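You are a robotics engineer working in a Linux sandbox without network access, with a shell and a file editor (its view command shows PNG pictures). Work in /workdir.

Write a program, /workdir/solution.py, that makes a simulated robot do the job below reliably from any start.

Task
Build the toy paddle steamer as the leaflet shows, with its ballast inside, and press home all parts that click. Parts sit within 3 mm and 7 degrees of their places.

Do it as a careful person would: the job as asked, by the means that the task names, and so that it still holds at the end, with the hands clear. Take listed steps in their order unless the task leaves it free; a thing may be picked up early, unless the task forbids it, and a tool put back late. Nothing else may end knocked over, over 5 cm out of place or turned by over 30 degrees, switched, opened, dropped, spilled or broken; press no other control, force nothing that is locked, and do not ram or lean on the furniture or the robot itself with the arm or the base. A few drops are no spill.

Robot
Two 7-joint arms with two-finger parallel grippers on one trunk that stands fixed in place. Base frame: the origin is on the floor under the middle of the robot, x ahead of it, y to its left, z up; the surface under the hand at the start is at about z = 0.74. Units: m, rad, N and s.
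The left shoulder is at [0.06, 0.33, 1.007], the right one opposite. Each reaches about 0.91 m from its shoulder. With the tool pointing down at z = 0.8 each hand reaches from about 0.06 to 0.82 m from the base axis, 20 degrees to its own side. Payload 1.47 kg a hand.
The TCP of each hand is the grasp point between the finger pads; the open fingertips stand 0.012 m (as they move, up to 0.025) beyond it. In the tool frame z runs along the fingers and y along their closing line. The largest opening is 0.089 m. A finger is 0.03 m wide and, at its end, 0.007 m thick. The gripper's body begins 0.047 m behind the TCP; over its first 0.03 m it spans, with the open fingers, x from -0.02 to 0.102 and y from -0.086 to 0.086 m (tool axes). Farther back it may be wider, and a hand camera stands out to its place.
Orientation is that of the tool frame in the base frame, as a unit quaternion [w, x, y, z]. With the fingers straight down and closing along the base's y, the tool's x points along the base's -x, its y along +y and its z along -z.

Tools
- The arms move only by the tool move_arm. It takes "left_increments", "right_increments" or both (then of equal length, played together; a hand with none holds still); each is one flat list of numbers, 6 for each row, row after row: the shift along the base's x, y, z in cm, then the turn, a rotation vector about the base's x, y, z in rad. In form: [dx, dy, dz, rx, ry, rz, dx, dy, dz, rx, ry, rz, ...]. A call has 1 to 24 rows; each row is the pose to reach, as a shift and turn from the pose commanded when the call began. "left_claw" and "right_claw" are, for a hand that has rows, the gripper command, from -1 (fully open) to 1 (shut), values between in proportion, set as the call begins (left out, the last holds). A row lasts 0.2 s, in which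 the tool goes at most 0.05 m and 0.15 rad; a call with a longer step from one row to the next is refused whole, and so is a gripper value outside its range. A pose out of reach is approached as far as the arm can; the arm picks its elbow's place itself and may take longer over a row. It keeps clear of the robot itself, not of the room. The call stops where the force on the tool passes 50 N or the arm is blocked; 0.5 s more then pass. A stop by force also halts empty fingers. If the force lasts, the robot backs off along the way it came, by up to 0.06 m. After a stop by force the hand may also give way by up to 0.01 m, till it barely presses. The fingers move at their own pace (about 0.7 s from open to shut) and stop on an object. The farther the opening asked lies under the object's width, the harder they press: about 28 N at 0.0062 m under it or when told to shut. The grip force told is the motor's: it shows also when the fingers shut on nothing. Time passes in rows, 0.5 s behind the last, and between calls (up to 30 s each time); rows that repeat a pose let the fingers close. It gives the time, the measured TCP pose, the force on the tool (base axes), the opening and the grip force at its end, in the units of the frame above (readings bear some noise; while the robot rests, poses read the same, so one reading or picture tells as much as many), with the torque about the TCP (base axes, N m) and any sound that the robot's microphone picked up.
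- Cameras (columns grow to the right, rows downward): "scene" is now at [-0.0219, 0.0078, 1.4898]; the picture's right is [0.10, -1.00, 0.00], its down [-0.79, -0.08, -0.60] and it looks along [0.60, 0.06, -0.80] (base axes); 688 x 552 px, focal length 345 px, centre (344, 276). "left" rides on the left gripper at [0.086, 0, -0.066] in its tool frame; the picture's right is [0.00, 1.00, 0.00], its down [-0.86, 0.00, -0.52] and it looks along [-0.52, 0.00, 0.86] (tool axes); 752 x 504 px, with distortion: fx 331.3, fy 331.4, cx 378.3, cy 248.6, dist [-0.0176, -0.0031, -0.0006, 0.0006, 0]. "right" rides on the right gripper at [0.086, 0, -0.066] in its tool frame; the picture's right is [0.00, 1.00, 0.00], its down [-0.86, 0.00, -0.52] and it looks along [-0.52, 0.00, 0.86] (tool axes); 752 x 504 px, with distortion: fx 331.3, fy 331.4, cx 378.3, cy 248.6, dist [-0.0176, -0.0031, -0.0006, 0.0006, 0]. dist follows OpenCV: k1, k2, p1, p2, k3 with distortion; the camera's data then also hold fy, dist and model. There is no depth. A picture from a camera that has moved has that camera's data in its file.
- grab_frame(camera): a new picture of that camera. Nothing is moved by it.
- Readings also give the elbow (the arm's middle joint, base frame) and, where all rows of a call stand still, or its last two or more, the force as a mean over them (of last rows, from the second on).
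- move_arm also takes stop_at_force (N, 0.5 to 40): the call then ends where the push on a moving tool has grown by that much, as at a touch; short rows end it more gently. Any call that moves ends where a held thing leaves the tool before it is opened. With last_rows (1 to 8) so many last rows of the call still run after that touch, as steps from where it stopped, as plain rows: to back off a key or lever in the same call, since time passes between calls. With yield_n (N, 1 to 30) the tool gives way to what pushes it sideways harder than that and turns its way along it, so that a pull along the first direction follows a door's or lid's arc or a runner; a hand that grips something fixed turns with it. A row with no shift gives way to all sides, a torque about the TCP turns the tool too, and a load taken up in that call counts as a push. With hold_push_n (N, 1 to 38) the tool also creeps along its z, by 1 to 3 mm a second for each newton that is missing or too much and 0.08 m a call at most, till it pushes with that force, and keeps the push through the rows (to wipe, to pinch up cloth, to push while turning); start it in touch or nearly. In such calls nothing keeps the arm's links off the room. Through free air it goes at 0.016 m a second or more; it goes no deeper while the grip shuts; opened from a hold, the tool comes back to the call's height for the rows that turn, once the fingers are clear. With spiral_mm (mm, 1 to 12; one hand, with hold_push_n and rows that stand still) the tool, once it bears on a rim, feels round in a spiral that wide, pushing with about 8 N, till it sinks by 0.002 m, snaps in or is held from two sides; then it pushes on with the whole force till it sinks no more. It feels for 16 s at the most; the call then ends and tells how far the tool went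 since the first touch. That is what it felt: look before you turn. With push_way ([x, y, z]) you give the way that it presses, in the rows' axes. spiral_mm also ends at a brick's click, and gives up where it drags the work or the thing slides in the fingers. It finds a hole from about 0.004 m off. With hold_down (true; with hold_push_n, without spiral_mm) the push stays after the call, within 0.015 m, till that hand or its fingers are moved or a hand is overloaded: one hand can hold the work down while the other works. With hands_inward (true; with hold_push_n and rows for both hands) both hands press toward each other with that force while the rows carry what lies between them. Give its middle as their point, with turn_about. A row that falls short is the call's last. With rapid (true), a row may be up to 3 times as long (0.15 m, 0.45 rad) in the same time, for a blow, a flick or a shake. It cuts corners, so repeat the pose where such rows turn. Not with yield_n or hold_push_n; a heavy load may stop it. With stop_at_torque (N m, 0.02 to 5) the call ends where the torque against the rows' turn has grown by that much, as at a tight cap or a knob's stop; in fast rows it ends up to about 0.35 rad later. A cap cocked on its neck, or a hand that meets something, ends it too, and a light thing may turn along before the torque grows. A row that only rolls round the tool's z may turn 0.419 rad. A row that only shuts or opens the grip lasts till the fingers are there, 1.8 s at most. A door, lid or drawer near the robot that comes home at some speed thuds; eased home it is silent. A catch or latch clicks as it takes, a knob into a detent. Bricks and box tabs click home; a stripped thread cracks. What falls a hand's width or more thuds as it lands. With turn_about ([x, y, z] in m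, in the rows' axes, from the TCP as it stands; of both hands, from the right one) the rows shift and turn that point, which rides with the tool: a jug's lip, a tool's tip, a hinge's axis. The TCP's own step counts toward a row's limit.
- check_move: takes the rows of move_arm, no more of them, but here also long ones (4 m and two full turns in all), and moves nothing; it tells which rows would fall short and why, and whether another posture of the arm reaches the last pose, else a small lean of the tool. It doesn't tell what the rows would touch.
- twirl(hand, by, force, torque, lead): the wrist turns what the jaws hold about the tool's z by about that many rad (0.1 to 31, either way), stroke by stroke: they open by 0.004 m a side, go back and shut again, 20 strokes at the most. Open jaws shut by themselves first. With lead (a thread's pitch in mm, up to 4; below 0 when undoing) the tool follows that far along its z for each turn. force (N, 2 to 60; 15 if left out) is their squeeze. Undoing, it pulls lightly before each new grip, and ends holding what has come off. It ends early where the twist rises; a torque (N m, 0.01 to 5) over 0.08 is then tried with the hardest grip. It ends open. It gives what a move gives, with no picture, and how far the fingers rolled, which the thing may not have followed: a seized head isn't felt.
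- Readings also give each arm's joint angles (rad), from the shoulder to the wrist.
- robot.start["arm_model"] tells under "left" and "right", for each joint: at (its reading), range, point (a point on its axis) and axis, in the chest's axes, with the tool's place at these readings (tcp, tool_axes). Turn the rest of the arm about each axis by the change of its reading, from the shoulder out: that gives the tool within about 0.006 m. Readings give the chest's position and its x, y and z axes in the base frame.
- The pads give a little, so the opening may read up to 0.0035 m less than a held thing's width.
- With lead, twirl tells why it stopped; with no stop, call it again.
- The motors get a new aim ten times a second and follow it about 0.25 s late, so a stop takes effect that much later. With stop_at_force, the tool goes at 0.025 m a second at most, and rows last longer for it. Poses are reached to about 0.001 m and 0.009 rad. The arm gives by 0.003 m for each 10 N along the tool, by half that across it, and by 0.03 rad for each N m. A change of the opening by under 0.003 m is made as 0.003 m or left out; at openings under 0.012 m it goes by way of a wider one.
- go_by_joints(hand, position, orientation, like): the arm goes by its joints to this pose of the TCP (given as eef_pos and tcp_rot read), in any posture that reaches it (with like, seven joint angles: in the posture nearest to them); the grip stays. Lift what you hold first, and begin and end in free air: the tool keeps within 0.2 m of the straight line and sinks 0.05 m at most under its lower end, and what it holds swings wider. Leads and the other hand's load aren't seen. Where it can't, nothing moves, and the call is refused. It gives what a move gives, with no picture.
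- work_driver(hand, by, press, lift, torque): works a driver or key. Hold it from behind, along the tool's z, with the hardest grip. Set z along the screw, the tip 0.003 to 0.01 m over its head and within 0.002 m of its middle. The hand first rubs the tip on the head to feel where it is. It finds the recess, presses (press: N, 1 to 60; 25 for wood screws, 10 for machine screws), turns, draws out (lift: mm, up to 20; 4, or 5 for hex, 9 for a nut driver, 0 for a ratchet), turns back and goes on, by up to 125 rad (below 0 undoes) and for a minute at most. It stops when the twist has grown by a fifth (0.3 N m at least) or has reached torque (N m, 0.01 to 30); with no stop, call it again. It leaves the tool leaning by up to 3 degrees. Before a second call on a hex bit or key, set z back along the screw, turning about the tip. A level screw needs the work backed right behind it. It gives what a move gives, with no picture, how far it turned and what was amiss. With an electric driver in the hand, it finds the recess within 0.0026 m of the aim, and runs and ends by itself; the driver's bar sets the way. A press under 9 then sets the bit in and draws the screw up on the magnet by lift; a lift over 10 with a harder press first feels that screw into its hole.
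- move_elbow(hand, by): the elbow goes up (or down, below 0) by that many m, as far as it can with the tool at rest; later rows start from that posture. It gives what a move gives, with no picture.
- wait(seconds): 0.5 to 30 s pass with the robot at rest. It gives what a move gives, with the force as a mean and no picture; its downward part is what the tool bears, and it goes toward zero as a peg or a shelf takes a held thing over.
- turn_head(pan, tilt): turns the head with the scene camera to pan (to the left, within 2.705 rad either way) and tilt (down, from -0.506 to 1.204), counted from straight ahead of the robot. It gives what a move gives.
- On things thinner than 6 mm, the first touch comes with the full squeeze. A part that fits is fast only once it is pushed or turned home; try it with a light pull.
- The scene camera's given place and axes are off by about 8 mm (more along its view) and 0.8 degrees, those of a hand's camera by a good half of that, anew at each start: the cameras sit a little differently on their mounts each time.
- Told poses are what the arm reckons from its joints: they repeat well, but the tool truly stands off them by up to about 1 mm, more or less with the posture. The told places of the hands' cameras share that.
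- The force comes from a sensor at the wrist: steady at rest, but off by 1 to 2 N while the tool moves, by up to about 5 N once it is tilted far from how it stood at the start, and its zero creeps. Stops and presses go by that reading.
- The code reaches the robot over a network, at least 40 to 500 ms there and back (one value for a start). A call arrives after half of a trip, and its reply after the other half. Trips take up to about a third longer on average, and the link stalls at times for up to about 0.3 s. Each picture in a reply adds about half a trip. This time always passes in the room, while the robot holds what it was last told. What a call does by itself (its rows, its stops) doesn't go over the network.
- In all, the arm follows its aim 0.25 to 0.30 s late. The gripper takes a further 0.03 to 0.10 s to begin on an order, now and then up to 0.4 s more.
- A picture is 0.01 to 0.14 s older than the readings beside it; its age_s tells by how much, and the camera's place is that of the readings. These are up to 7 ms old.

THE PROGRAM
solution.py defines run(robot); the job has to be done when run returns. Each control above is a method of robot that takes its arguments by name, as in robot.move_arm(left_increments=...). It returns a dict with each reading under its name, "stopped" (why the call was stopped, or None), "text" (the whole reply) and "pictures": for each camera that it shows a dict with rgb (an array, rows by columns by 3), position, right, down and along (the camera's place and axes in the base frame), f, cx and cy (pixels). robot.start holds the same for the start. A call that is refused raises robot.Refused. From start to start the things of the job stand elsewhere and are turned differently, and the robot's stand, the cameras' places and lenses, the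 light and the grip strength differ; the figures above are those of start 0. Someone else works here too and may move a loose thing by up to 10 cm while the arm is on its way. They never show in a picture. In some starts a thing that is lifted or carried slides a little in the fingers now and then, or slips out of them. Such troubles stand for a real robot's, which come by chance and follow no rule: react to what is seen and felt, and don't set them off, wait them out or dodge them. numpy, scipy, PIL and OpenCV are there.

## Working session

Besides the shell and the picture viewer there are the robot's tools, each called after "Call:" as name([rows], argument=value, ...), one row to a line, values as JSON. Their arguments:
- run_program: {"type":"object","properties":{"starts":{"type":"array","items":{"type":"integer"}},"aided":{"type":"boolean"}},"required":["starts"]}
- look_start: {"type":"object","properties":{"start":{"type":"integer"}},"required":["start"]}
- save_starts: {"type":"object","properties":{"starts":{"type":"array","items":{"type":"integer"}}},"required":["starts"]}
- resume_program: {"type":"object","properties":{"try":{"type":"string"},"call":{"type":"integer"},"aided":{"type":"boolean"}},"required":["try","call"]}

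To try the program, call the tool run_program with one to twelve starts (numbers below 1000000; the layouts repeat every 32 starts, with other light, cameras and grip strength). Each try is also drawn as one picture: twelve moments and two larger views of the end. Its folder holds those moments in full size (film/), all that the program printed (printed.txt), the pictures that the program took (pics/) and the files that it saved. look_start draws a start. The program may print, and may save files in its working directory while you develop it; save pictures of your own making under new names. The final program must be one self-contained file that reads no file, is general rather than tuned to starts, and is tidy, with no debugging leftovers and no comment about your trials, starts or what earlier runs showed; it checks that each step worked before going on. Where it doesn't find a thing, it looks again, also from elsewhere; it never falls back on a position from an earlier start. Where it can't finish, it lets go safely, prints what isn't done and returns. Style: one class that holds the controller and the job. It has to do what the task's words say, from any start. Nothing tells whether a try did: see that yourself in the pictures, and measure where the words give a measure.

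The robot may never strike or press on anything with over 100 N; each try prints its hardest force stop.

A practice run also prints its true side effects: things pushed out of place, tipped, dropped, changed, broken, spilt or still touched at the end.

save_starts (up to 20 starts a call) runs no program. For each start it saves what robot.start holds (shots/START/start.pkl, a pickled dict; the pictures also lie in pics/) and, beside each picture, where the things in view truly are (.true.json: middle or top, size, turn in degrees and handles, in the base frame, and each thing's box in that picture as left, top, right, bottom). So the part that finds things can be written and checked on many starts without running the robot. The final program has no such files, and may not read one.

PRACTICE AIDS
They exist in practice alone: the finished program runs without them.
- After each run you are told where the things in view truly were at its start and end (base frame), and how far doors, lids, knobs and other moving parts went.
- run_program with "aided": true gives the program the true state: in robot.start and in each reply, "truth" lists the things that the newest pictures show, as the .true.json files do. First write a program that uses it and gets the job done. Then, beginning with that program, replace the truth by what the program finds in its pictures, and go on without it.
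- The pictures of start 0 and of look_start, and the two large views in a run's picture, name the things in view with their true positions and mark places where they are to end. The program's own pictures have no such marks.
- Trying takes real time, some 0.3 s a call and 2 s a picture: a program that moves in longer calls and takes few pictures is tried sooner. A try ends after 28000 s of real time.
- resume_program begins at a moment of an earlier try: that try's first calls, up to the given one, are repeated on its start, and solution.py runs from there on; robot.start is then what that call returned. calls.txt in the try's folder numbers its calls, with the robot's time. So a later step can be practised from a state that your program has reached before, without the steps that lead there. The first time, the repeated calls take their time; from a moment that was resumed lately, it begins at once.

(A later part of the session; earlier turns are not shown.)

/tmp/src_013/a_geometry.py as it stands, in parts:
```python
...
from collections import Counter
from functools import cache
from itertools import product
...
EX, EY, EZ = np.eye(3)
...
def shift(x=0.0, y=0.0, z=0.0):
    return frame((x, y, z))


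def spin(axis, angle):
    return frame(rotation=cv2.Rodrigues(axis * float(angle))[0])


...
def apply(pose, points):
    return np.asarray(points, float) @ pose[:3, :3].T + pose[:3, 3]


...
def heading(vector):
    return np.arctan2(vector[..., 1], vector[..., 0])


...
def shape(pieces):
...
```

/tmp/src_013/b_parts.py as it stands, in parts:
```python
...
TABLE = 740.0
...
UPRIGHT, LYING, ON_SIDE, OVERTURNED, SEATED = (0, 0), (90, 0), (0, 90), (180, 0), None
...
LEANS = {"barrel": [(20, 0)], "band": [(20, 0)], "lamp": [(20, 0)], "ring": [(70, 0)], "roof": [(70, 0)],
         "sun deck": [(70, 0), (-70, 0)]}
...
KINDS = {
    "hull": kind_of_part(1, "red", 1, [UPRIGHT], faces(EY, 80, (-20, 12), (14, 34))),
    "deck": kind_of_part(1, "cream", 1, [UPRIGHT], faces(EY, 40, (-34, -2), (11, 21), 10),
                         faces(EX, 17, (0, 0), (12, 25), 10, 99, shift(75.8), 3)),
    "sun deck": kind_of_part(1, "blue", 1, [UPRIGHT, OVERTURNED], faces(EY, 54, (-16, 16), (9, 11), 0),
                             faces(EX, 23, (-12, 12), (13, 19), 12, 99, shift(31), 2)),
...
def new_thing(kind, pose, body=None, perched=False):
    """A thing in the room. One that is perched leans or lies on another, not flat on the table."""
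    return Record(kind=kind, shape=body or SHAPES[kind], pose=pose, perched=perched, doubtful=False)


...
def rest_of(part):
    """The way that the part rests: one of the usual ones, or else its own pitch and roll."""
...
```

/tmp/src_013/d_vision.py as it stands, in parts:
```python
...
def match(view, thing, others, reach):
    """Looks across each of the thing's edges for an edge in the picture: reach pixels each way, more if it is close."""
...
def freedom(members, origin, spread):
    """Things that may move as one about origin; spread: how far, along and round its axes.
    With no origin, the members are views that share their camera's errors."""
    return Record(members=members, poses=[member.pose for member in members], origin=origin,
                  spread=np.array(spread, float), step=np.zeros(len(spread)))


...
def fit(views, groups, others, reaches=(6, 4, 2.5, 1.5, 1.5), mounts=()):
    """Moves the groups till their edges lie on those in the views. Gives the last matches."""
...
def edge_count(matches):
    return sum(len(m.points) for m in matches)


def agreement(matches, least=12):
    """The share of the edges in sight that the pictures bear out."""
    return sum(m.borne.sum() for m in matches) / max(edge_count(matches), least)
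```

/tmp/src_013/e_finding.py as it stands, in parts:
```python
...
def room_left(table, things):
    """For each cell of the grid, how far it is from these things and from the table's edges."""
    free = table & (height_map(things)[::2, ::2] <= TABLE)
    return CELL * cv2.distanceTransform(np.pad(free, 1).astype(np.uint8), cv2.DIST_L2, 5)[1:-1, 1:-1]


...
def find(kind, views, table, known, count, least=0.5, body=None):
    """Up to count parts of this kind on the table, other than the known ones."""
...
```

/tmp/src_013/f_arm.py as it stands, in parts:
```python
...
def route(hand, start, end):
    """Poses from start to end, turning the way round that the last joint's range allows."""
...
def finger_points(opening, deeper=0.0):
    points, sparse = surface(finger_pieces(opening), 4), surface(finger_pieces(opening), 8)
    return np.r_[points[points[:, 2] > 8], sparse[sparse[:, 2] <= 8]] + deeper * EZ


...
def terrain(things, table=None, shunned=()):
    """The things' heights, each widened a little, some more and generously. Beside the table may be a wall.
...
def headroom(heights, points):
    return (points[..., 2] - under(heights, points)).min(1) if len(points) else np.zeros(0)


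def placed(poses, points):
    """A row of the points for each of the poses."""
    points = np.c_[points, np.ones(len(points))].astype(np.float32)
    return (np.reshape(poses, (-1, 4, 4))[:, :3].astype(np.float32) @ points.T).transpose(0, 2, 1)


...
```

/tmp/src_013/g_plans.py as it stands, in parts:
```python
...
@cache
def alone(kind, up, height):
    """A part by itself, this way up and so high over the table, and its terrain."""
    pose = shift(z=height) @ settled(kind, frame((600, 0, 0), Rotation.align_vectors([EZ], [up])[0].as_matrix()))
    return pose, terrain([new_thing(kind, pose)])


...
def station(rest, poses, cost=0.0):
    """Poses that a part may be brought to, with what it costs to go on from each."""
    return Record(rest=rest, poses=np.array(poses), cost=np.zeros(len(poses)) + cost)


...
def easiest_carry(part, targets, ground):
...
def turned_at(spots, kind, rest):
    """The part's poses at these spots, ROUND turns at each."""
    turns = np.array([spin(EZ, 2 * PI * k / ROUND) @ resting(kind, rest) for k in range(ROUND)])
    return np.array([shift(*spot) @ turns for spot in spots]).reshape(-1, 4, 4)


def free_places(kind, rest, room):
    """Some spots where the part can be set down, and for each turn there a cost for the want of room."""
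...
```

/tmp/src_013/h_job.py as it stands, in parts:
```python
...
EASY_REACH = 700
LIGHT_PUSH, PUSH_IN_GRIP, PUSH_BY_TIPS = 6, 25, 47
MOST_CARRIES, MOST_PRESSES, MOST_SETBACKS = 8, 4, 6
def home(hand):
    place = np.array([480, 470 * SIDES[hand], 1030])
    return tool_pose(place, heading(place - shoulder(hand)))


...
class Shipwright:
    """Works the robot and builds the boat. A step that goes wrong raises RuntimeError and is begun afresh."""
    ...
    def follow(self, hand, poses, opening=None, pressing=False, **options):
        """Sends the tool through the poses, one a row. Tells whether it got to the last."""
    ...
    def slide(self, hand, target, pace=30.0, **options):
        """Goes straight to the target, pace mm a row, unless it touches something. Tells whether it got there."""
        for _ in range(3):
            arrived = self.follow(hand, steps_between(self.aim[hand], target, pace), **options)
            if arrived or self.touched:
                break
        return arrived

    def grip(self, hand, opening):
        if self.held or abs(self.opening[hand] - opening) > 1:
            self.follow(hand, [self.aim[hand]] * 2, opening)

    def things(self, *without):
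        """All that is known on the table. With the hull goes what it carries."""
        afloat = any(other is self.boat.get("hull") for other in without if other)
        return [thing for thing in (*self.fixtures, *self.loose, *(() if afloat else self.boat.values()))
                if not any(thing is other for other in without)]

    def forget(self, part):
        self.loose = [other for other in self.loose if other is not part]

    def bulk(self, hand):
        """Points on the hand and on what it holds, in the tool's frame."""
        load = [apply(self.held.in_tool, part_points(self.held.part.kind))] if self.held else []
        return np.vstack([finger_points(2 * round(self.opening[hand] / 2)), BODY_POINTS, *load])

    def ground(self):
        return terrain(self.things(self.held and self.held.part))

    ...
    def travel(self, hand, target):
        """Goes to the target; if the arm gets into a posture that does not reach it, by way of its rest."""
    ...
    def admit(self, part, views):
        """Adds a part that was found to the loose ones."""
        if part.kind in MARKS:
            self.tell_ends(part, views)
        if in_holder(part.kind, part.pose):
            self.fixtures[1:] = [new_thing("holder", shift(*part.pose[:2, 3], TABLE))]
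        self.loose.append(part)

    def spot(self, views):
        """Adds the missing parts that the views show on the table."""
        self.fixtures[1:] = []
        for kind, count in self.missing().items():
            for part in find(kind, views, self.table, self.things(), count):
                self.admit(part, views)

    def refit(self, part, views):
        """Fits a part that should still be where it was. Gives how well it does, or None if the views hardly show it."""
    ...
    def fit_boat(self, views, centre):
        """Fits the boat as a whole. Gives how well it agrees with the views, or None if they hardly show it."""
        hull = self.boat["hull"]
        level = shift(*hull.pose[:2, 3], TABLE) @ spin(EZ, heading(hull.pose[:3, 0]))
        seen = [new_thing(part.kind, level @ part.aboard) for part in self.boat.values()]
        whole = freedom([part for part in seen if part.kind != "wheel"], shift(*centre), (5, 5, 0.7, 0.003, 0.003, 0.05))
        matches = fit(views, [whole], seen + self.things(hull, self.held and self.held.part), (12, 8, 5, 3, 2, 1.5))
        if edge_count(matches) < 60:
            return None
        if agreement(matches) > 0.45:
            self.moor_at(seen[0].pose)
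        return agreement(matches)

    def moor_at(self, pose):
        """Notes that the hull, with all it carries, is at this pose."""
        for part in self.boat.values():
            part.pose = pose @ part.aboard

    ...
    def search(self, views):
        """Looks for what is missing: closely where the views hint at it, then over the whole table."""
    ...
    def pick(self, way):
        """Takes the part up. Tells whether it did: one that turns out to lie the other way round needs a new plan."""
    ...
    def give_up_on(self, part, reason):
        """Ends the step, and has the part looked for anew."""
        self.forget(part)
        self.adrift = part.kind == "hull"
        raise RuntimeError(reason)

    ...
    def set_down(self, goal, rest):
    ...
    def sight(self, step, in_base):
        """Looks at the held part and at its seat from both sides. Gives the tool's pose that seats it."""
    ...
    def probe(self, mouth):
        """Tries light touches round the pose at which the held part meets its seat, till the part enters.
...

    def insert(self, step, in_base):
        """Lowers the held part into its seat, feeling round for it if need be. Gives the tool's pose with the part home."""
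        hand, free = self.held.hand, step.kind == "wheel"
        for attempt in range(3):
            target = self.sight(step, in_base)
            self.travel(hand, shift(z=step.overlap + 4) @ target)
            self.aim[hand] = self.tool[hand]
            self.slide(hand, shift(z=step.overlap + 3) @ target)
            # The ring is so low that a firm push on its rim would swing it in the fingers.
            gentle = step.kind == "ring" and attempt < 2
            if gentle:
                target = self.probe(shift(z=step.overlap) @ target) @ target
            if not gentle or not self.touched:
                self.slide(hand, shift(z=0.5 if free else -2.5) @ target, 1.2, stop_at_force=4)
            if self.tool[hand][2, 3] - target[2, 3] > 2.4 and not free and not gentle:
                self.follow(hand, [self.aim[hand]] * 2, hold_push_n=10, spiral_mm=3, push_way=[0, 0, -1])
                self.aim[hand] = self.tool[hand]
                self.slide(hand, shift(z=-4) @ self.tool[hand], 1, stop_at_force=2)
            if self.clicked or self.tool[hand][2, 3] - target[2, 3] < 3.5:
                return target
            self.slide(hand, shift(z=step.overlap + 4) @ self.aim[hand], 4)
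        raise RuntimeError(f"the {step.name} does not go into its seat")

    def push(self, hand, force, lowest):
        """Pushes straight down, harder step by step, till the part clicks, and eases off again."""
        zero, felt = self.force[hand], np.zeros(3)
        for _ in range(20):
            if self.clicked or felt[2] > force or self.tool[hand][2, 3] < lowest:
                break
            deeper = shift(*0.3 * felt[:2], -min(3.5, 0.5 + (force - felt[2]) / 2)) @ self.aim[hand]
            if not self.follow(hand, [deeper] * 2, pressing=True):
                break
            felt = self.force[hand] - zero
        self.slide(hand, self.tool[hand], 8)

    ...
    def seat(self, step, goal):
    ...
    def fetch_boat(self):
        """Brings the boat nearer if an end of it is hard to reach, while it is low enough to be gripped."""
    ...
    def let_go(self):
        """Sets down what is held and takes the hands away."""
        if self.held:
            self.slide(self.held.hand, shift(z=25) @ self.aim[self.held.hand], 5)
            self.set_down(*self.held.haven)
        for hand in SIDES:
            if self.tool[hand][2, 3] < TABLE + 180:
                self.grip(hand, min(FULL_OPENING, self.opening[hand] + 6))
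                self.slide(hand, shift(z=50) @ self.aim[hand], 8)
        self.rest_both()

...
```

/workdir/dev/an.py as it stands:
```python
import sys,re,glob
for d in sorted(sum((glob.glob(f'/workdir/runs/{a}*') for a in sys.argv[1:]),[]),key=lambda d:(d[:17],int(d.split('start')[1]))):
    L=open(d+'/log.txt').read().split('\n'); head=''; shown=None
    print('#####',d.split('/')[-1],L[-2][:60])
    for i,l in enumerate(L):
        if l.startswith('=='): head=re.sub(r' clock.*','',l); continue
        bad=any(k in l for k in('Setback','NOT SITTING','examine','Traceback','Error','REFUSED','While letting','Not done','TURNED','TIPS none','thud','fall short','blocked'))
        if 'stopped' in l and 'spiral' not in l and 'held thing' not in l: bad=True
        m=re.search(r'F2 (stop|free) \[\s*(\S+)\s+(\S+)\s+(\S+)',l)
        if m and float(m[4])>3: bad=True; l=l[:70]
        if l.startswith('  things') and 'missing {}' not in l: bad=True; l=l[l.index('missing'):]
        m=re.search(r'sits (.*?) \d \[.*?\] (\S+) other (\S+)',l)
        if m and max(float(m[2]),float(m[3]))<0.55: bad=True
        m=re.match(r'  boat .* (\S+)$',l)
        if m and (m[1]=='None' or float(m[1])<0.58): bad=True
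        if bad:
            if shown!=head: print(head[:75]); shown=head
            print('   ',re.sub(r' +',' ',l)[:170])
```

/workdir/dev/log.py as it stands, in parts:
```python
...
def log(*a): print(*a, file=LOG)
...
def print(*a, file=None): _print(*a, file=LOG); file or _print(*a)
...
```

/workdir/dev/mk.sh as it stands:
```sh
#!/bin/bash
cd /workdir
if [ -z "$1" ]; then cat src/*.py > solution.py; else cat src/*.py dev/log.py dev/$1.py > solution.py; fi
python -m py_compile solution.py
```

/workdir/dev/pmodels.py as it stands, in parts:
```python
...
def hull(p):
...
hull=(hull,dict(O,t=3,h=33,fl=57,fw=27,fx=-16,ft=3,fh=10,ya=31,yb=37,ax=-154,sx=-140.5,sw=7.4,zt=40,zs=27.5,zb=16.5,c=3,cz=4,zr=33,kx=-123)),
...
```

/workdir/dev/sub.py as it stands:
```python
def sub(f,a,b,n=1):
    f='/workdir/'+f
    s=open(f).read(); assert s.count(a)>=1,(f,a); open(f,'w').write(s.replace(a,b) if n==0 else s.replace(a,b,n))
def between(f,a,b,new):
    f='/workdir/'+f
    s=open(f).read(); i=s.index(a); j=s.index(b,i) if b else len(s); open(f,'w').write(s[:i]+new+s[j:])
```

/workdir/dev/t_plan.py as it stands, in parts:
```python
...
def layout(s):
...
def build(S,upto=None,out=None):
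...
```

View /tmp/m.png

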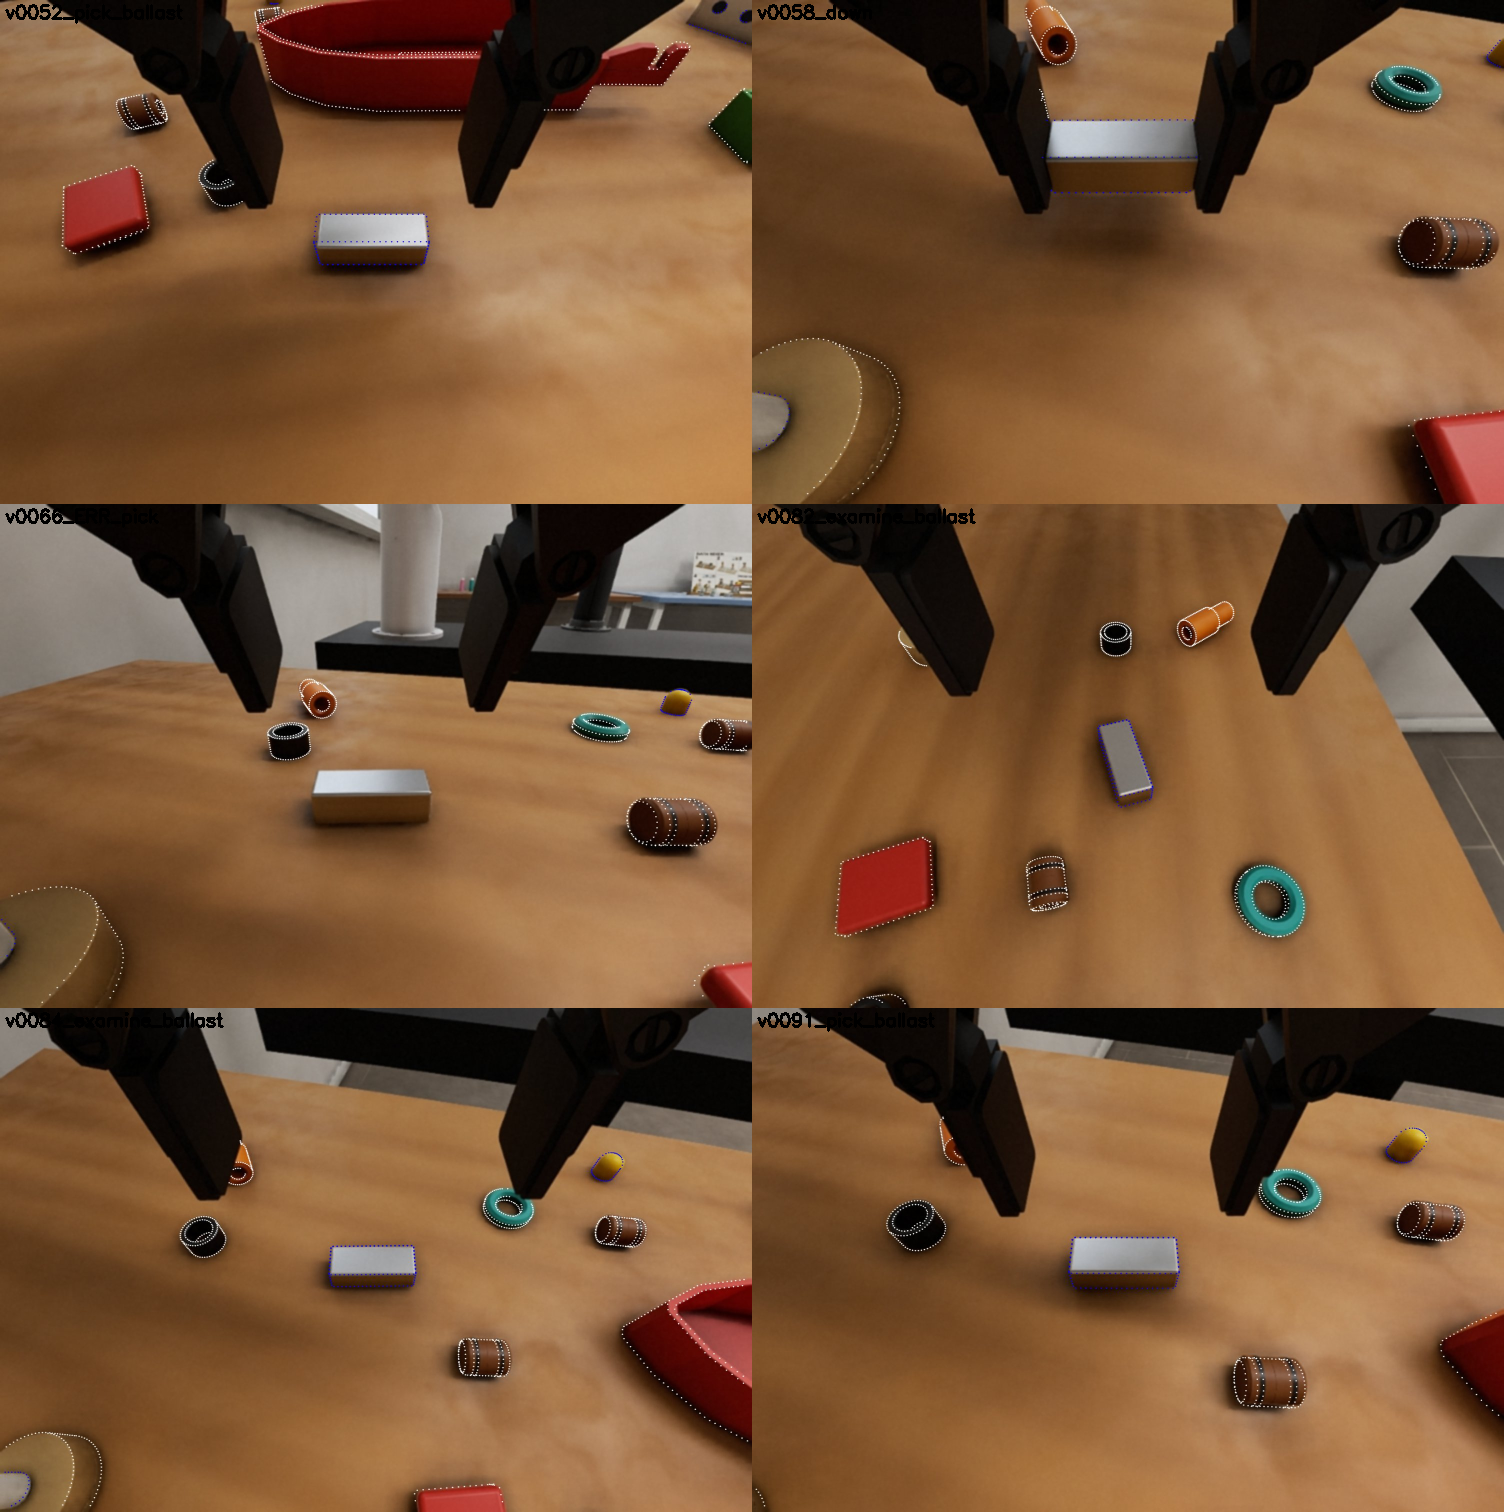

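```bash
cd /workdir && grep -A22 "== \[514\]" runs/013_start14/log.txt | cut -c1-200; head -3 runs/013_start14/log.txt | cut -c1-300; grep -A42 "== \[324\]" runs/013_start37/log.txt | cut -c1-200; ls runs/013_start37/*.jpg | xargs -n1 basename | sed -n '/v03[0-9]/p' | tr '\n' ' '
```

```text
== [514] lamp -> mast lamp left cost 4.3 w16 tilt 10/80 at [500. -12.] clock 1227.8 real 3024
  picked [1.3 1.  1.2] score 0.64 open -0.5 [ 0.4  1.8 -0.1  0.8 -1.7]
  held [-0.5  0.1 -0.3 -0.   0.   0. ] 0.29 other 0.38 [-0.6  0.2 -0.4 -0.   0.   0. ]
  boat [-1.4  0.9 -0.6 -0.   0.1 -0.1] 0.68
  [530] F4 stop [ 0.6  0.5  9.4  0.2  0.  -0.4] f [1.2 0.  2.4] open -0.5 [-0.2  1.8 -1.5  1.2 -0.7]
  [532] F2 stop [-0.1  2.9  9.3 -0.  -0.1 -0. ] f [0.5 0.  3.1] open -0.5 [-0.2  1.8 -1.5  1.2 -0.7]
  HELD [-0.4  0.3  0.1 -0.  -0.1  0. ] 0.54 other 0.89 [-1.   0.2 -2.1 -0.  17.8  0. ]
  boat [-0.2 -0.1  0.1 -0.1  0.1  0. ] 0.68
  [540] F4 stop [ 0.5 -0.1 11.1 -0.3  0.1  0.4] f [ 1.3 -0.2  2.7] open -0.5 [-0.2  1.7 -1.6  1.5 -0.5]
  [542] F2 stop [ 0.8  2.4 10.9 -0.3 -0.3  0.2] f [1.  0.  2.7] open -0.5 [-0.3  1.7 -1.6  1.5 -0.5]
  held [-0.1  0.2 -0.1 -0.  -0.   0. ] 0.76 other 0.78 [ 0.2  0.2 -0.3 -0.  -0.   0. ]
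  boat [-0.   0.1 -0.4  0.1  0.   0.2] 0.65
  [550] F4 stop [ 0.2  0.5 11.4 -0.2  0.   0. ] f [ 1.1 -0.3  2.6] open -0.5 [-0.2  1.7 -1.6  1.5 -0.5]
  [552] F2 stop [ 1.   2.3 11.2 -0.3 -0.5 -0. ] f [ 1.2 -0.4  2.9] open -0.5 [-0.3  1.7 -1.6  1.5 -0.5]
Setback: the mast lamp does not go into its seat.
  held [ 0.2  0.3  0.2 -0.   0.  -0. ] 0.71 other 0.92 [-0.8  0.2  1.5 -0.  -0.   0. ]
  [558] F3 stop [-0.2  0.6  3.4  0.1  0.1 -0. ] f [-0.9  0.2  1.2] open -0.5 [ 0.3  1.9 -0.4  0.8 -1.3]
  boat [ 1.9 -1.3  0.9  0.  -0.1  0.1] 0.77
  recognised; adrift False missing {'lamp': 1}
  examine lamp at [503. -10. 749.] found 0.81 at [502. -10. 749.] rest (0, 0) perched False
  things lamp:0.81 missing {} hull [627.7 112.3] -89 reach [640.3]
== [579] lamp -> mast lamp left cost 1.2 w16 tilt 0/0 at [502. -10.] clock 1414.5 real 3284
  picked [-1.   1.2  0. ] score 0.81 open -0.5 [ 0.3  1.9 -0.2  0.8  0. ]
  examine funnel at [738. 165. 748.] found 0.81 at [737. 164. 750.] rest (90, 0) perched False
errors [-1.4 -0.9 -0.2 -4.2 -5.1 -3.5 -3.2 -0.4 -0.1 -0.4] [-2.9  1.3 -6.2 -8.9 -4.8 -3.7  1.  -1.1 -0.6 -1.5]
  things deck:0.84 sun deck:0.81 wheel:0.68 cabin:0.74 wheelhouse:0.78 roof:0.80 ring:0.69 lamp:0.63 funnel:0.76 mast:0.69 ballast:0.76 band:0.82 band:0.70 barrel:0.76 barrel:0.64 funnel:0.81 missing {} hull [619.  112.1] -90 reach [631.8]
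== [324] band -> aft band right cost 3.6 w23.6 tilt 20/70 at [ 635. -370.] clock 732.0 real 2453
  picked [ 0.1 -0.1  1.4] score 0.72 open 0.2 [ 0.2  2.1  0.4  0.3 -1. ]
  held [ 0.1  0.5  0.2 -0.  -0.3  0.1] 0.45 other 0.46 [-0.1  0.5  0.5 -0.  -0.2  0.1]
  boat [ 0.3 -0.3 -0.  -0.1 -0.   0. ] 0.75
  [341] F4 stop [ 0.4  0.2 17.6 -0.4  0.1 -0.1] f [ 0.1 -0.7  0.9] open -0.6 [-1.   1.4 -0.5  1.  -1.3]
      [342] spiral stopped in row 2 (right hand): it sank and bears again, or is held from two sides 
  [343] F2 stop [ 5.2 -2.2 11.5 -1.3  0.3 -0.3] f [ 0.5 -0.7  1.1] open -0.6 [-0.9  1.4 -0.5  1.  -1.3]
  held [-0.2  0.1 -0.   0.  -0.6 -0. ] 0.64 other 0.63 [-0.1  0.1 -0.   0.  -0.5 -0. ]
  boat [ 2.3 -2.8 -0.1  0.   0.  -1. ] 0.79
  [351] F4 stop [ 1.   0.1 16.6 -0.  -0.1  0. ] f [ 0.3 -0.2  0.7] open -1.0 [-0.9  1.4 -0.5  1.  -1.2]
      [352] spiral stopped in row 2 (right hand): it sank and bears again, or is held from two sides 
  [353] F2 stop [ 3.6 -0.7  7.2 -0.3 -1.3  0.8] f [ 0.5 -0.7  0.7] open -1.0 [-0.9  1.4 -0.5  1.  -1.2]
  held [-0.4  0.  -0.4 -0.   0.1  0. ] 0.76 other 0.76 [-0.2  0.  -0.5 -0.   0.1  0. ]
  boat [ 2.7  2.4  0.1  0.  -0.1  0.1] 0.77
  [361] F4 stop [ 0.5  0.1 18.5 -0.1  0.  -0. ] f [ 0.1 -0.5  1.2] open -1.0 [-0.9  1.4 -0.5  1.  -1.2]
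      [362] spiral stopped in row 2 (right hand): it sank and bears again, or is held from two sides 
  [363] F2 stop [ 3.2 -1.1  7.9 -1.1 -1.2 -1.2] f [ 0.2 -0.7  0.7] open -1.0 [-0.9  1.3 -0.5  1.  -1.2]
Setback: the aft band does not go into its seat.
  held [-0.4 -0.7 -0.2  0.   0.1 -0. ] 0.65 other 0.67 [-1.3 -0.7  0.8  0.   0.3 -0. ]
  [370] F3 stop [-0.  -0.1  2.4  0.1 -0.3  0.1] f [ 0.2 -0.4  0.3] open -1.0 [ 0.4  2.1  0.1  0.2 -0.8]
  boat [-0.7  4.3  0.1  0.   0.  -1.6] 0.74
  recognised; adrift False missing {}
  things wheelhouse:0.82 roof:0.77 ring:0.74 lamp:0.86 mast:0.79 barrel:0.72 barrel:0.64 band:0.68 missing {} hull [612.3  20.6] -79 reach [630.5]
== [383] band -> aft band right cost 4.6 w23.6 tilt 20/70 at [ 637. -372.] clock 883.1 real 2651
  picked [ 0.  -0.2  0.7] score 0.72 open 0.2 [ 0.2  2.1  0.4  0.3 -1. ]
  held [ 0.4  0.5  0.3 -0.  -0.4  0.1] 0.64 other 0.65 [ 0.4  0.5  0.3 -0.  -0.4  0.1]
  boat [-0.3 -0.2 -0.1 -0.1 -0.   0.5] 0.75
  [403] F4 stop [ 0.2  0.5 -0.4  0.2  0.1 -0.4] f [-1.1  0.6  9.8] open -0.6 [-0.9  1.3 -0.5  1.  -1.2]
  push grip none 14/1@-0.5 16/2@-0.8 10/2@-0.8
  boat [ 0.2  0.2  0.  -0.   0.  -0.3] 0.83
  sits aft band 1 [ 0.   0.1 -0.   0.2 -0.1  0. ] 0.97 other 0.97 [-0.2  0.3  0.   0.1 -0.4  0. ]
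== [410] wheelhouse -> wheelhouse right cost 1.2 w36 tilt 0/0 at [ 532. -257.] clock 937.2 real 2720
  picked [-0.2  0.1  0.3] score 0.86 open -0.1 [ 0.2  2.2 -0.1  0.6  1.2]
  HELD [ 1.5 -0.   1.8  0.   0.4 -0. ] 0.83 other 0.80 [ 0.5 -0.   2.7 -0.   0.3  0. ]
  boat [-0.4  0.  -0.2  0.  -0.   0. ] 0.8
  [428] F4 stop [ 0.4  0.7  1.8 -0.2  0.   0.1] f [-0.1 -0.7  0.5] open -0.1 [ 0.7  1.2 -0.6  1.2 -0.9]
  push grip none 4/3@1.7 10/4@1.5 13/4@1.5 18/4@1.4 21/3@1.3 25/4@1.2 26/2@1.2 25/0@1.2 26/1@1.1 2/1@1.7
== [440] press wheelhouse
  boat [ 0.6  0.7  0.5  0.  -0.  -0.1] 0.83
  sits wheelhouse 1 [-0.1 -0.2  0.1 -0.1 -0.1  0.1] 0.86 other 0.86 [-0.1 -0.1  0.4 -0.2 -0.3  0.1]
      [453] move_arm  snap
      [454] move_arm stopped in row 4 (right hand): the held thing left the tool 
  push TIPS CLICK 4/1@0.5 9/2@0.3 13/3@0.1 17/3@-0.1 21/5@-0.1 26/4@-0.3 29/4@-0.5 32/5@-1.4 2/1@-0.8 2/1@-0.8
v0301_pick_band.jpg v0312_recognise.jpg v0314_recognise.jpg v0316_recognise.jpg v0320_examine_band.jpg v0322_examine_band.jpg v0324_examine_band.jpg v0329_pick_band.jpg v0336_sight_aft_band.jpg v0338_sight_aft_band.jpg v0346_sight_aft_band.jpg v0348_sight_aft_band.jpg v0356_sight_aft_band.jpg v0358_sight_aft_band.jpg v0368_down.jpg v0379_recognise.jpg v0381_recognise.jpg v0383_recognise.jpg v0388_pick_band.jpg v0395_sight_aft_band.jpg v0397_sight_aft_band.jpg 
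```

```bash
cd /workdir && cat > dev/st.py <<'EOF'
import sys,re,glob
from collections import defaultdict
OV={'ballast':7,'wheel':13,'deck':7,'cabin':12,'sun deck':8,'funnel':12,'band':20,'wheelhouse':8,'roof':6,'ring':16,'barrel':9,'mast':15.5,'lamp':10.3}
R=defaultdict(list); N=defaultdict(int)
for d in sorted(sum((glob.glob(f'/workdir/runs/{a}*') for a in sys.argv[1:]),[])):
    kind=None
    for l in open(d+'/log.txt'):
        m=re.match(r'== \[\d+\] (.*?) ->',l)
        if m: kind=m[1]
        m=re.search(r'F(4|2|2.5) (stop|free) \[\s*(\S+)\s+(\S+)\s+(\S+)',l)
        if m and kind in OV:
            x,y,z=map(float,m.groups()[2:])
            if m[1]=='4': N[kind]+=1; first=(x,y,z)
            if m[1]=='2': R[kind].append(f'{OV[kind]-first[2]:.1f}>({((x-first[0])**2+(y-first[1])**2)**.5:.1f},{z:.1f})')
            if m[1]=='2.5': R[kind].append(f'p{m[2][0]}{16-z:.1f}')
for k in OV: print(k,N[k],len(R[k]),' '.join(R[k]))
EOF
python dev/st.py 010 011 013
```

```text
ballast 24 12 1.6>(3.7,-0.3) 0.5>(2.3,0.4) 0.0>(3.1,0.1) 1.5>(1.3,-0.8) 1.1>(2.4,-0.2) 0.2>(3.2,0.2) 1.2>(2.0,-0.1) 0.4>(3.2,0.5) -0.7>(1.0,1.3) 0.7>(1.6,-0.0) 1.5>(2.8,-0.0) 1.8>(2.2,-0.5)
wheel 24 0 
deck 25 2 3.0>(3.9,1.8) 2.5>(3.0,4.4)
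cabin 25 2 1.8>(2.4,1.3) 6.1>(3.4,5.2)
sun deck 24 2 3.8>(3.7,-0.3) 2.2>(1.7,0.6)
funnel 46 9 1.5>(1.7,0.4) 4.0>(0.9,1.3) 2.1>(1.6,0.2) 1.9>(0.8,0.1) 2.1>(0.2,-0.1) 2.3>(0.6,-0.8) 2.5>(0.4,0.0) -3.2>(3.6,5.4) 2.0>(0.6,0.5)
band 45 11 2.4>(2.3,-0.4) 13.9>(0.6,-0.8) 2.4>(2.0,-0.5) 1.5>(1.1,0.3) 1.0>(0.7,0.4) 2.0>(0.2,-0.6) 3.0>(4.2,-1.6) 1.8>(0.8,-0.9) 2.4>(5.4,11.5) 3.4>(2.7,7.2) 1.5>(3.0,7.9)
wheelhouse 19 4 1.6>(0.6,1.0) 2.0>(0.5,0.4) 1.7>(2.4,1.1) 0.3>(1.1,1.0)
roof 18 5 2.8>(2.6,0.6) 2.1>(2.0,0.7) 2.2>(4.2,1.0) 1.7>(1.5,1.1) 1.5>(1.7,1.0)
ring 21 32 1.7>(3.3,7.4) 1.8>(1.0,-0.0) 2.4>(3.6,0.3) 2.4>(1.3,-0.2) 1.8>(2.7,9.3) 6.2>(4.8,9.5) 2.6>(1.1,3.9) 2.1>(0.8,-0.0) 2.6>(3.2,-0.2) ps1.7 ps1.1 ps1.3 ps2.1 pf4.3 ps1.9 ps1.7 ps2.1 pf5.0 ps1.1 ps0.4 ps1.4 ps1.6 pf4.5 pf4.5 ps1.5 pf4.6 ps1.7 ps1.5 ps1.3 pf5.0 ps2.9 pf4.4
barrel 32 31 5.4>(0.1,-1.3) 3.3>(0.3,0.3) 4.4>(0.2,-0.6) 3.2>(0.3,0.2) 3.7>(0.5,-0.3) 3.8>(0.0,-0.1) 3.8>(0.4,-0.1) 3.4>(0.1,0.3) 3.8>(0.6,-0.3) 3.1>(0.7,0.4) 4.5>(0.9,-1.1) 4.4>(1.3,-0.8) 3.1>(0.5,0.6) 3.4>(1.5,0.1) 3.3>(0.8,-0.1) 4.0>(0.3,-0.2) 0.7>(1.2,-1.4) 3.4>(1.3,0.3) 3.3>(1.0,-0.0) 4.7>(0.7,-1.3) 2.9>(0.4,0.6) 3.6>(0.6,0.0) 3.6>(0.6,0.3) 3.3>(0.6,0.2) 4.0>(0.2,0.0) 3.9>(0.2,0.1) 3.1>(0.3,0.5) 4.0>(0.2,-0.6) 3.4>(0.2,0.5) 1.9>(0.6,-1.5) 3.3>(0.4,-0.0)
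mast 16 3 4.2>(2.8,-1.9) 2.2>(2.4,-0.5) 1.5>(2.4,-0.2)
lamp 21 5 1.5>(2.8,8.6) 1.8>(1.0,8.6) 0.9>(2.5,9.3) -0.8>(2.5,10.9) -1.1>(2.0,11.2)
```

```bash
cd /workdir && cat > /tmp/mem.py <<'EOF'
import resource
N0=__name__;__name__='x'; exec(open('/workdir/dev/t_plan.py').read())
print(resource.getrusage(0).ru_maxrss/1e3)
S=layout(1); build(S); print(resource.getrusage(0).ru_maxrss/1e3, alone.cache_info(), finger_points.cache_info())
EOF
python /tmp/mem.py; free -m; grep -c . runs/013_start13/log.txt; cat runs/013_start2/printed.txt 2>/dev/null | tail -5; ls runs/013_start2 | grep -v "^v0\|^state"
```

```text
97.516
448.592 CacheInfo(hits=1157, misses=27, maxsize=None, currsize=27) CacheInfo(hits=9721, misses=34, maxsize=None, currsize=34)
               total        used        free      shared  buff/cache   available
Mem:            3984         368        3298          13         552        3616
Swap:              0           0           0
169
log.txt
pics
printed.txt
solution.py
```

```bash
cd /workdir && cat > /tmp/e1.py <<'EOF'
exec(open('/workdir/dev/sub.py').read())
sub('src/a_geometry.py','import cache','import cache, lru_cache')
sub('src/g_plans.py','''@cache
def alone''','''@lru_cache(4)
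def alone''')
sub('src/h_job.py','''            if not self.follow(hand, [deeper] * 2, pressing=True):
                break
''','''            if not self.follow(hand, [deeper] * 2, pressing=True) and self.touched:
                break
''')
between('src/h_job.py','''        hull = self.boat["hull"]
        level =''','''    def moor_at''','''        hull, fits = self.boat["hull"], []
        level = shift(*hull.pose[:2, 3], TABLE) @ spin(EZ, heading(hull.pose[:3, 0]))
        for forward in (0, 6, -6):
            seen = [new_thing(part.kind, level @ shift(forward) @ part.aboard) for part in self.boat.values()]
            whole = freedom([part for part in seen if part.kind != "wheel"], shift(*centre), (5, 5, 0.7, 0.003, 0.003, 0.05))
            matches = fit(views, [whole], seen + self.things(hull, self.held and self.held.part), (12, 8, 5, 3, 2, 1.5))
            if edge_count(matches) < 60:
                break
            fits.append((agreement(matches), seen[0].pose))
            if agreement(matches) > 0.7:
                break
        score, pose = max(fits, key=lambda entry: entry[0], default=(None, None))
        if fits and score > 0.45:
            self.moor_at(pose)
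        return score

''')
sub('src/h_job.py','''        """Adds the missing parts that the views show on the table."""''','''        """Adds the missing parts that the views show on the table, unless they seem to rest in an unusual way."""''')
sub('src/h_job.py','''            for part in find(kind, views, self.table, self.things(), count):
                self.admit(part, views)
''','''            for part in find(kind, views, self.table, self.things(), count):
                if rest_of(part) == KINDS[kind].rests[0]:
                    self.admit(part, views)
''')
sub('src/h_job.py','''        """Sets down what is held and takes the hands away."""
        if self.held:
            self.slide(self.held.hand, shift(z=25) @ self.aim[self.held.hand], 5)
            self.set_down(*self.held.haven)
''','''        """Sets down what is held, to be looked at anew, and takes the hands away."""
        if held := self.held:
            self.slide(held.hand, shift(z=25) @ self.aim[held.hand], 5)
            self.set_down(*held.haven)
            self.forget(held.part)
''')
between('src/h_job.py','''    def insert(self''','''    def push(self''','''    def work_in(self, level):
        """Gets a held part that has caught on the way down to this level of the tool: by a light push that gives
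        to the sides, or else by feeling round for the seat."""
        hand = self.held.hand
        for spiral in (False, True):
            if spiral and not self.clicked and self.tool[hand][2, 3] > level:
                self.follow(hand, [self.aim[hand]] * 2, hold_push_n=10, spiral_mm=3, push_way=[0, 0, -1])
                self.aim[hand] = self.tool[hand]
                self.slide(hand, shift(z=-4) @ self.tool[hand], 1, stop_at_force=2)
            if not self.clicked and self.tool[hand][2, 3] > level:
                self.push(hand, ENTERING_PUSH, level)

    def insert(self, step, in_base):
        """Lowers the held part into its seat. Gives the tool's pose with the part home."""
        hand, free = self.held.hand, step.kind == "wheel"
        for attempt in range(3):
            target = self.sight(step, in_base)
            self.travel(hand, shift(z=step.overlap + 4) @ target)
            self.aim[hand] = self.tool[hand]
            self.slide(hand, shift(z=step.overlap + 3) @ target)
            # The ring is so low that a firm push on its rim would swing it in the fingers.
            gentle = step.kind == "ring" and attempt < 2
            if gentle:
                target = self.probe(shift(z=step.overlap) @ target) @ target
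            if not gentle or not self.touched:
                self.slide(hand, shift(z=0.5 if free else -2.5) @ target, 1.2, stop_at_force=4)
            if not free and not gentle:
                self.work_in(target[2, 3] + 2.4)
            if self.clicked or self.tool[hand][2, 3] - target[2, 3] < 3.5:
                return target
            self.slide(hand, shift(z=step.overlap + 4) @ self.aim[hand], 4)
        raise RuntimeError(f"the {step.name} does not go into its seat")

''')
sub('src/h_job.py','LIGHT_PUSH, PUSH_IN_GRIP, PUSH_BY_TIPS = 6, 25, 47','LIGHT_PUSH, ENTERING_PUSH, PUSH_IN_GRIP, PUSH_BY_TIPS = 6, 9, 25, 47')
EOF
python /tmp/e1.py; grep -n "ring" runs/013_start*/log.txt | grep "==" | head -3; grep -A14 "ring -> life" runs/013_start32/log.txt | cut -c1-150; python /tmp/mem.py
```

```text
runs/013_start12/log.txt:113:== [399] ring -> life ring right cost 5.6 w33 tilt 30/30 at [ 680. -279.] clock 784.1 real 1241
runs/013_start13/log.txt:112:== [388] ring -> life ring right cost 2.4 w33 tilt 0/0 at [ 718. -433.] clock 845.6 real 2619
runs/013_start14/log.txt:104:== [386] ring -> life ring left cost 2.4 w33 tilt 0/0 at [443. -81.] clock 866.6 real 2604
== [398] ring -> life ring right cost 2.4 w33 tilt 0/0 at [ 659. -220.] clock 931.5 real 2607
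  picked [ 0.5 -0.  -0. ] score 0.85 open -0.6 [ 0.1  1.6 -0.1  0.8 -0. ]
  held [ 0.3  0.9  0.3  0.   0.2 -0. ] 0.86 other 0.88 [-0.4  0.9  1.1 -0.  -0.1 -0. ]
  boat [ 0.7 -2.5 -0.9  0.2  0.1 -0.2] 0.79
  [414] F2.5 stop [ 0.5  0.4 14.5 -0.1 -0.   0.1] f [ 0.4 -0.7  0.4] open -1.0 [ 0.2  1.8 -0.1  0.8  0.2]
  [416] F2.5 free [ 0.1  0.5 11.4  0.  -0.   0.1] f [ 0.3 -0.4  0.1] open -1.0 [ 0.2  1.8 -0.1  0.8  0.2]
  [417] F4 stop [ 0.5  0.1  0.3 -0.1 -0.   0.1] f [ 0.1 -0.5  0.7] open -1.0 [ 0.2  1.8 -0.1  0.8  0.2]
  push grip none 6/3@0.2 7/2@0.2 8/2@0.2 1/0@0.3
  boat [ 0.1  0.3 -0.2  0.1 -0.1  0.2] 0.84
  sits life ring 1 [ 0.   0.1 -0.  -0.1  0.1  0. ] 0.85 other 0.86 [ 0.5  0.3  1.  -0.1  0.2 -0. ]
== [428] barrel -> (90, 0) right cost 6.3 w18 tilt 0/0 at [ 481. -319.] clock 994.4 real 2705
  picked [-0.2 -0.   0.1] score 0.85 open -0.1 [ 0.   2.4 -0.   0.5 -0.1]
  held [-0.1  0.4  0.2  0.  -0.   0. ] 0.52 other 0.52 [-0.3  0.4  0.5  0.  -0.   0. ]
  [440] F3 stop [ 0.4  0.1  2.7  0.1 -0.  -0.1] f [ 0.3 -0.2  0.9] open -0.1 [ 0.3  1.7 -0.3  0.8  0.3]
== [442] barrel -> starboard barrel left cost 4.8 w18 tilt 10/80 at [425. 145.] clock 1048.9 real 2767
98.024
182.604 CacheInfo(hits=1157, misses=27, maxsize=4, currsize=4) CacheInfo(hits=9721, misses=34, maxsize=None, currsize=34)
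```

```bash
cd /workdir && cat > dev/drop.py <<'EOF'

# ---- practice: odd rests (starts 64-79, 128-143) and drops (96-111, 160-175)
import os, re
START = int((re.findall(r"start(\d+)", os.getcwd()) or [0])[-1]); RNG = np.random.default_rng(START)
log("cwd", os.getcwd(), START)
ODD = [{"ballast": [ON_SIDE], "cabin": [LYING, ON_SIDE], "band": [LYING], "roof": [(110, 0)], "mast": [LYING]},
       {"sun deck": [(110, 0)], "funnel": [OVERTURNED], "wheelhouse": [LYING, OVERTURNED], "ring": [(110, 0)], "lamp": [LYING]},
       {"cabin": [LYING, OVERTURNED], "wheelhouse": [ON_SIDE], "roof": [(110, 0)], "barrel": [OVERTURNED], "ring": [(110, 0)], "mast": [LYING]}][START % 3]
if START // 32 in (2, 4):
    _advance = Shipwright.advance
    def advance(S, choices):
        kind = choices[0].kind
        parts = [p for p in S.loose if p.kind == kind]
        if kind in ODD and parts:
            S.fetch_boat()
            part, done = parts[0], False
            for rest in ODD.pop(kind):
                others = S.things(part); ground, room = terrain(others, S.table), room_left(S.table, others)
                old = LEANS.get(kind, []); LEANS[kind] = old + [rest] * (rest == (110, 0))
                spots, cost = free_places(kind, rest, room)
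                way = easiest_carry(part, [station(rest, turned_at(spots, kind, rest), cost + RNG.uniform(0, 2, len(cost)))], ground)
                LEANS[kind] = old
                log("#### harness", kind, rest, bool(way))
                if way:
                    way.step = choices[0]
                    if S.pick(way): S.set_down(way.goal, way.rest); done = True
            if done: S.venture = None; S.give_up_on(part, "HARNESS odd " + kind)
        return _advance(S, choices)
    Shipwright.advance = advance
if START // 32 in (3, 5):
    _pass_over, DROPPED = Shipwright.pass_over, Counter()
    def pass_over(S, hand, target):
        held = S.held
        if held and held.part.kind != "hull" and DROPPED[held.part.kind] < 2 and RNG.random() < (0.06 if hasattr(held, "moved") else 0.3):
            DROPPED[held.part.kind] += 1
            path = route(hand, S.aim[hand], target); k = int(len(path) * RNG.uniform(0.1, 1))
            points = placed(path[k], S.bulk(hand))
            _pass_over(S, hand, shift(z=max(0, 16 - headroom(np.maximum(S.ground().coarse, TABLE + 16), points)[0])) @ path[k])
            log("#### harness drops", held.part.kind, apply(S.tool[hand] @ held.in_tool, held.part.shape.middle))
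            S.grip(hand, held.grip.width + 6); S.grip(hand, 0); S.grip(hand, 0)
        if held: held.moved = True
        return _pass_over(S, hand, target)
    Shipwright.pass_over = pass_over
EOF
sed -i "s/'Setback','NOT SITTING'/'####','Setback','NOT SITTING'/" dev/an.py; dev/mk.sh drop
```

```text
(no output)
```

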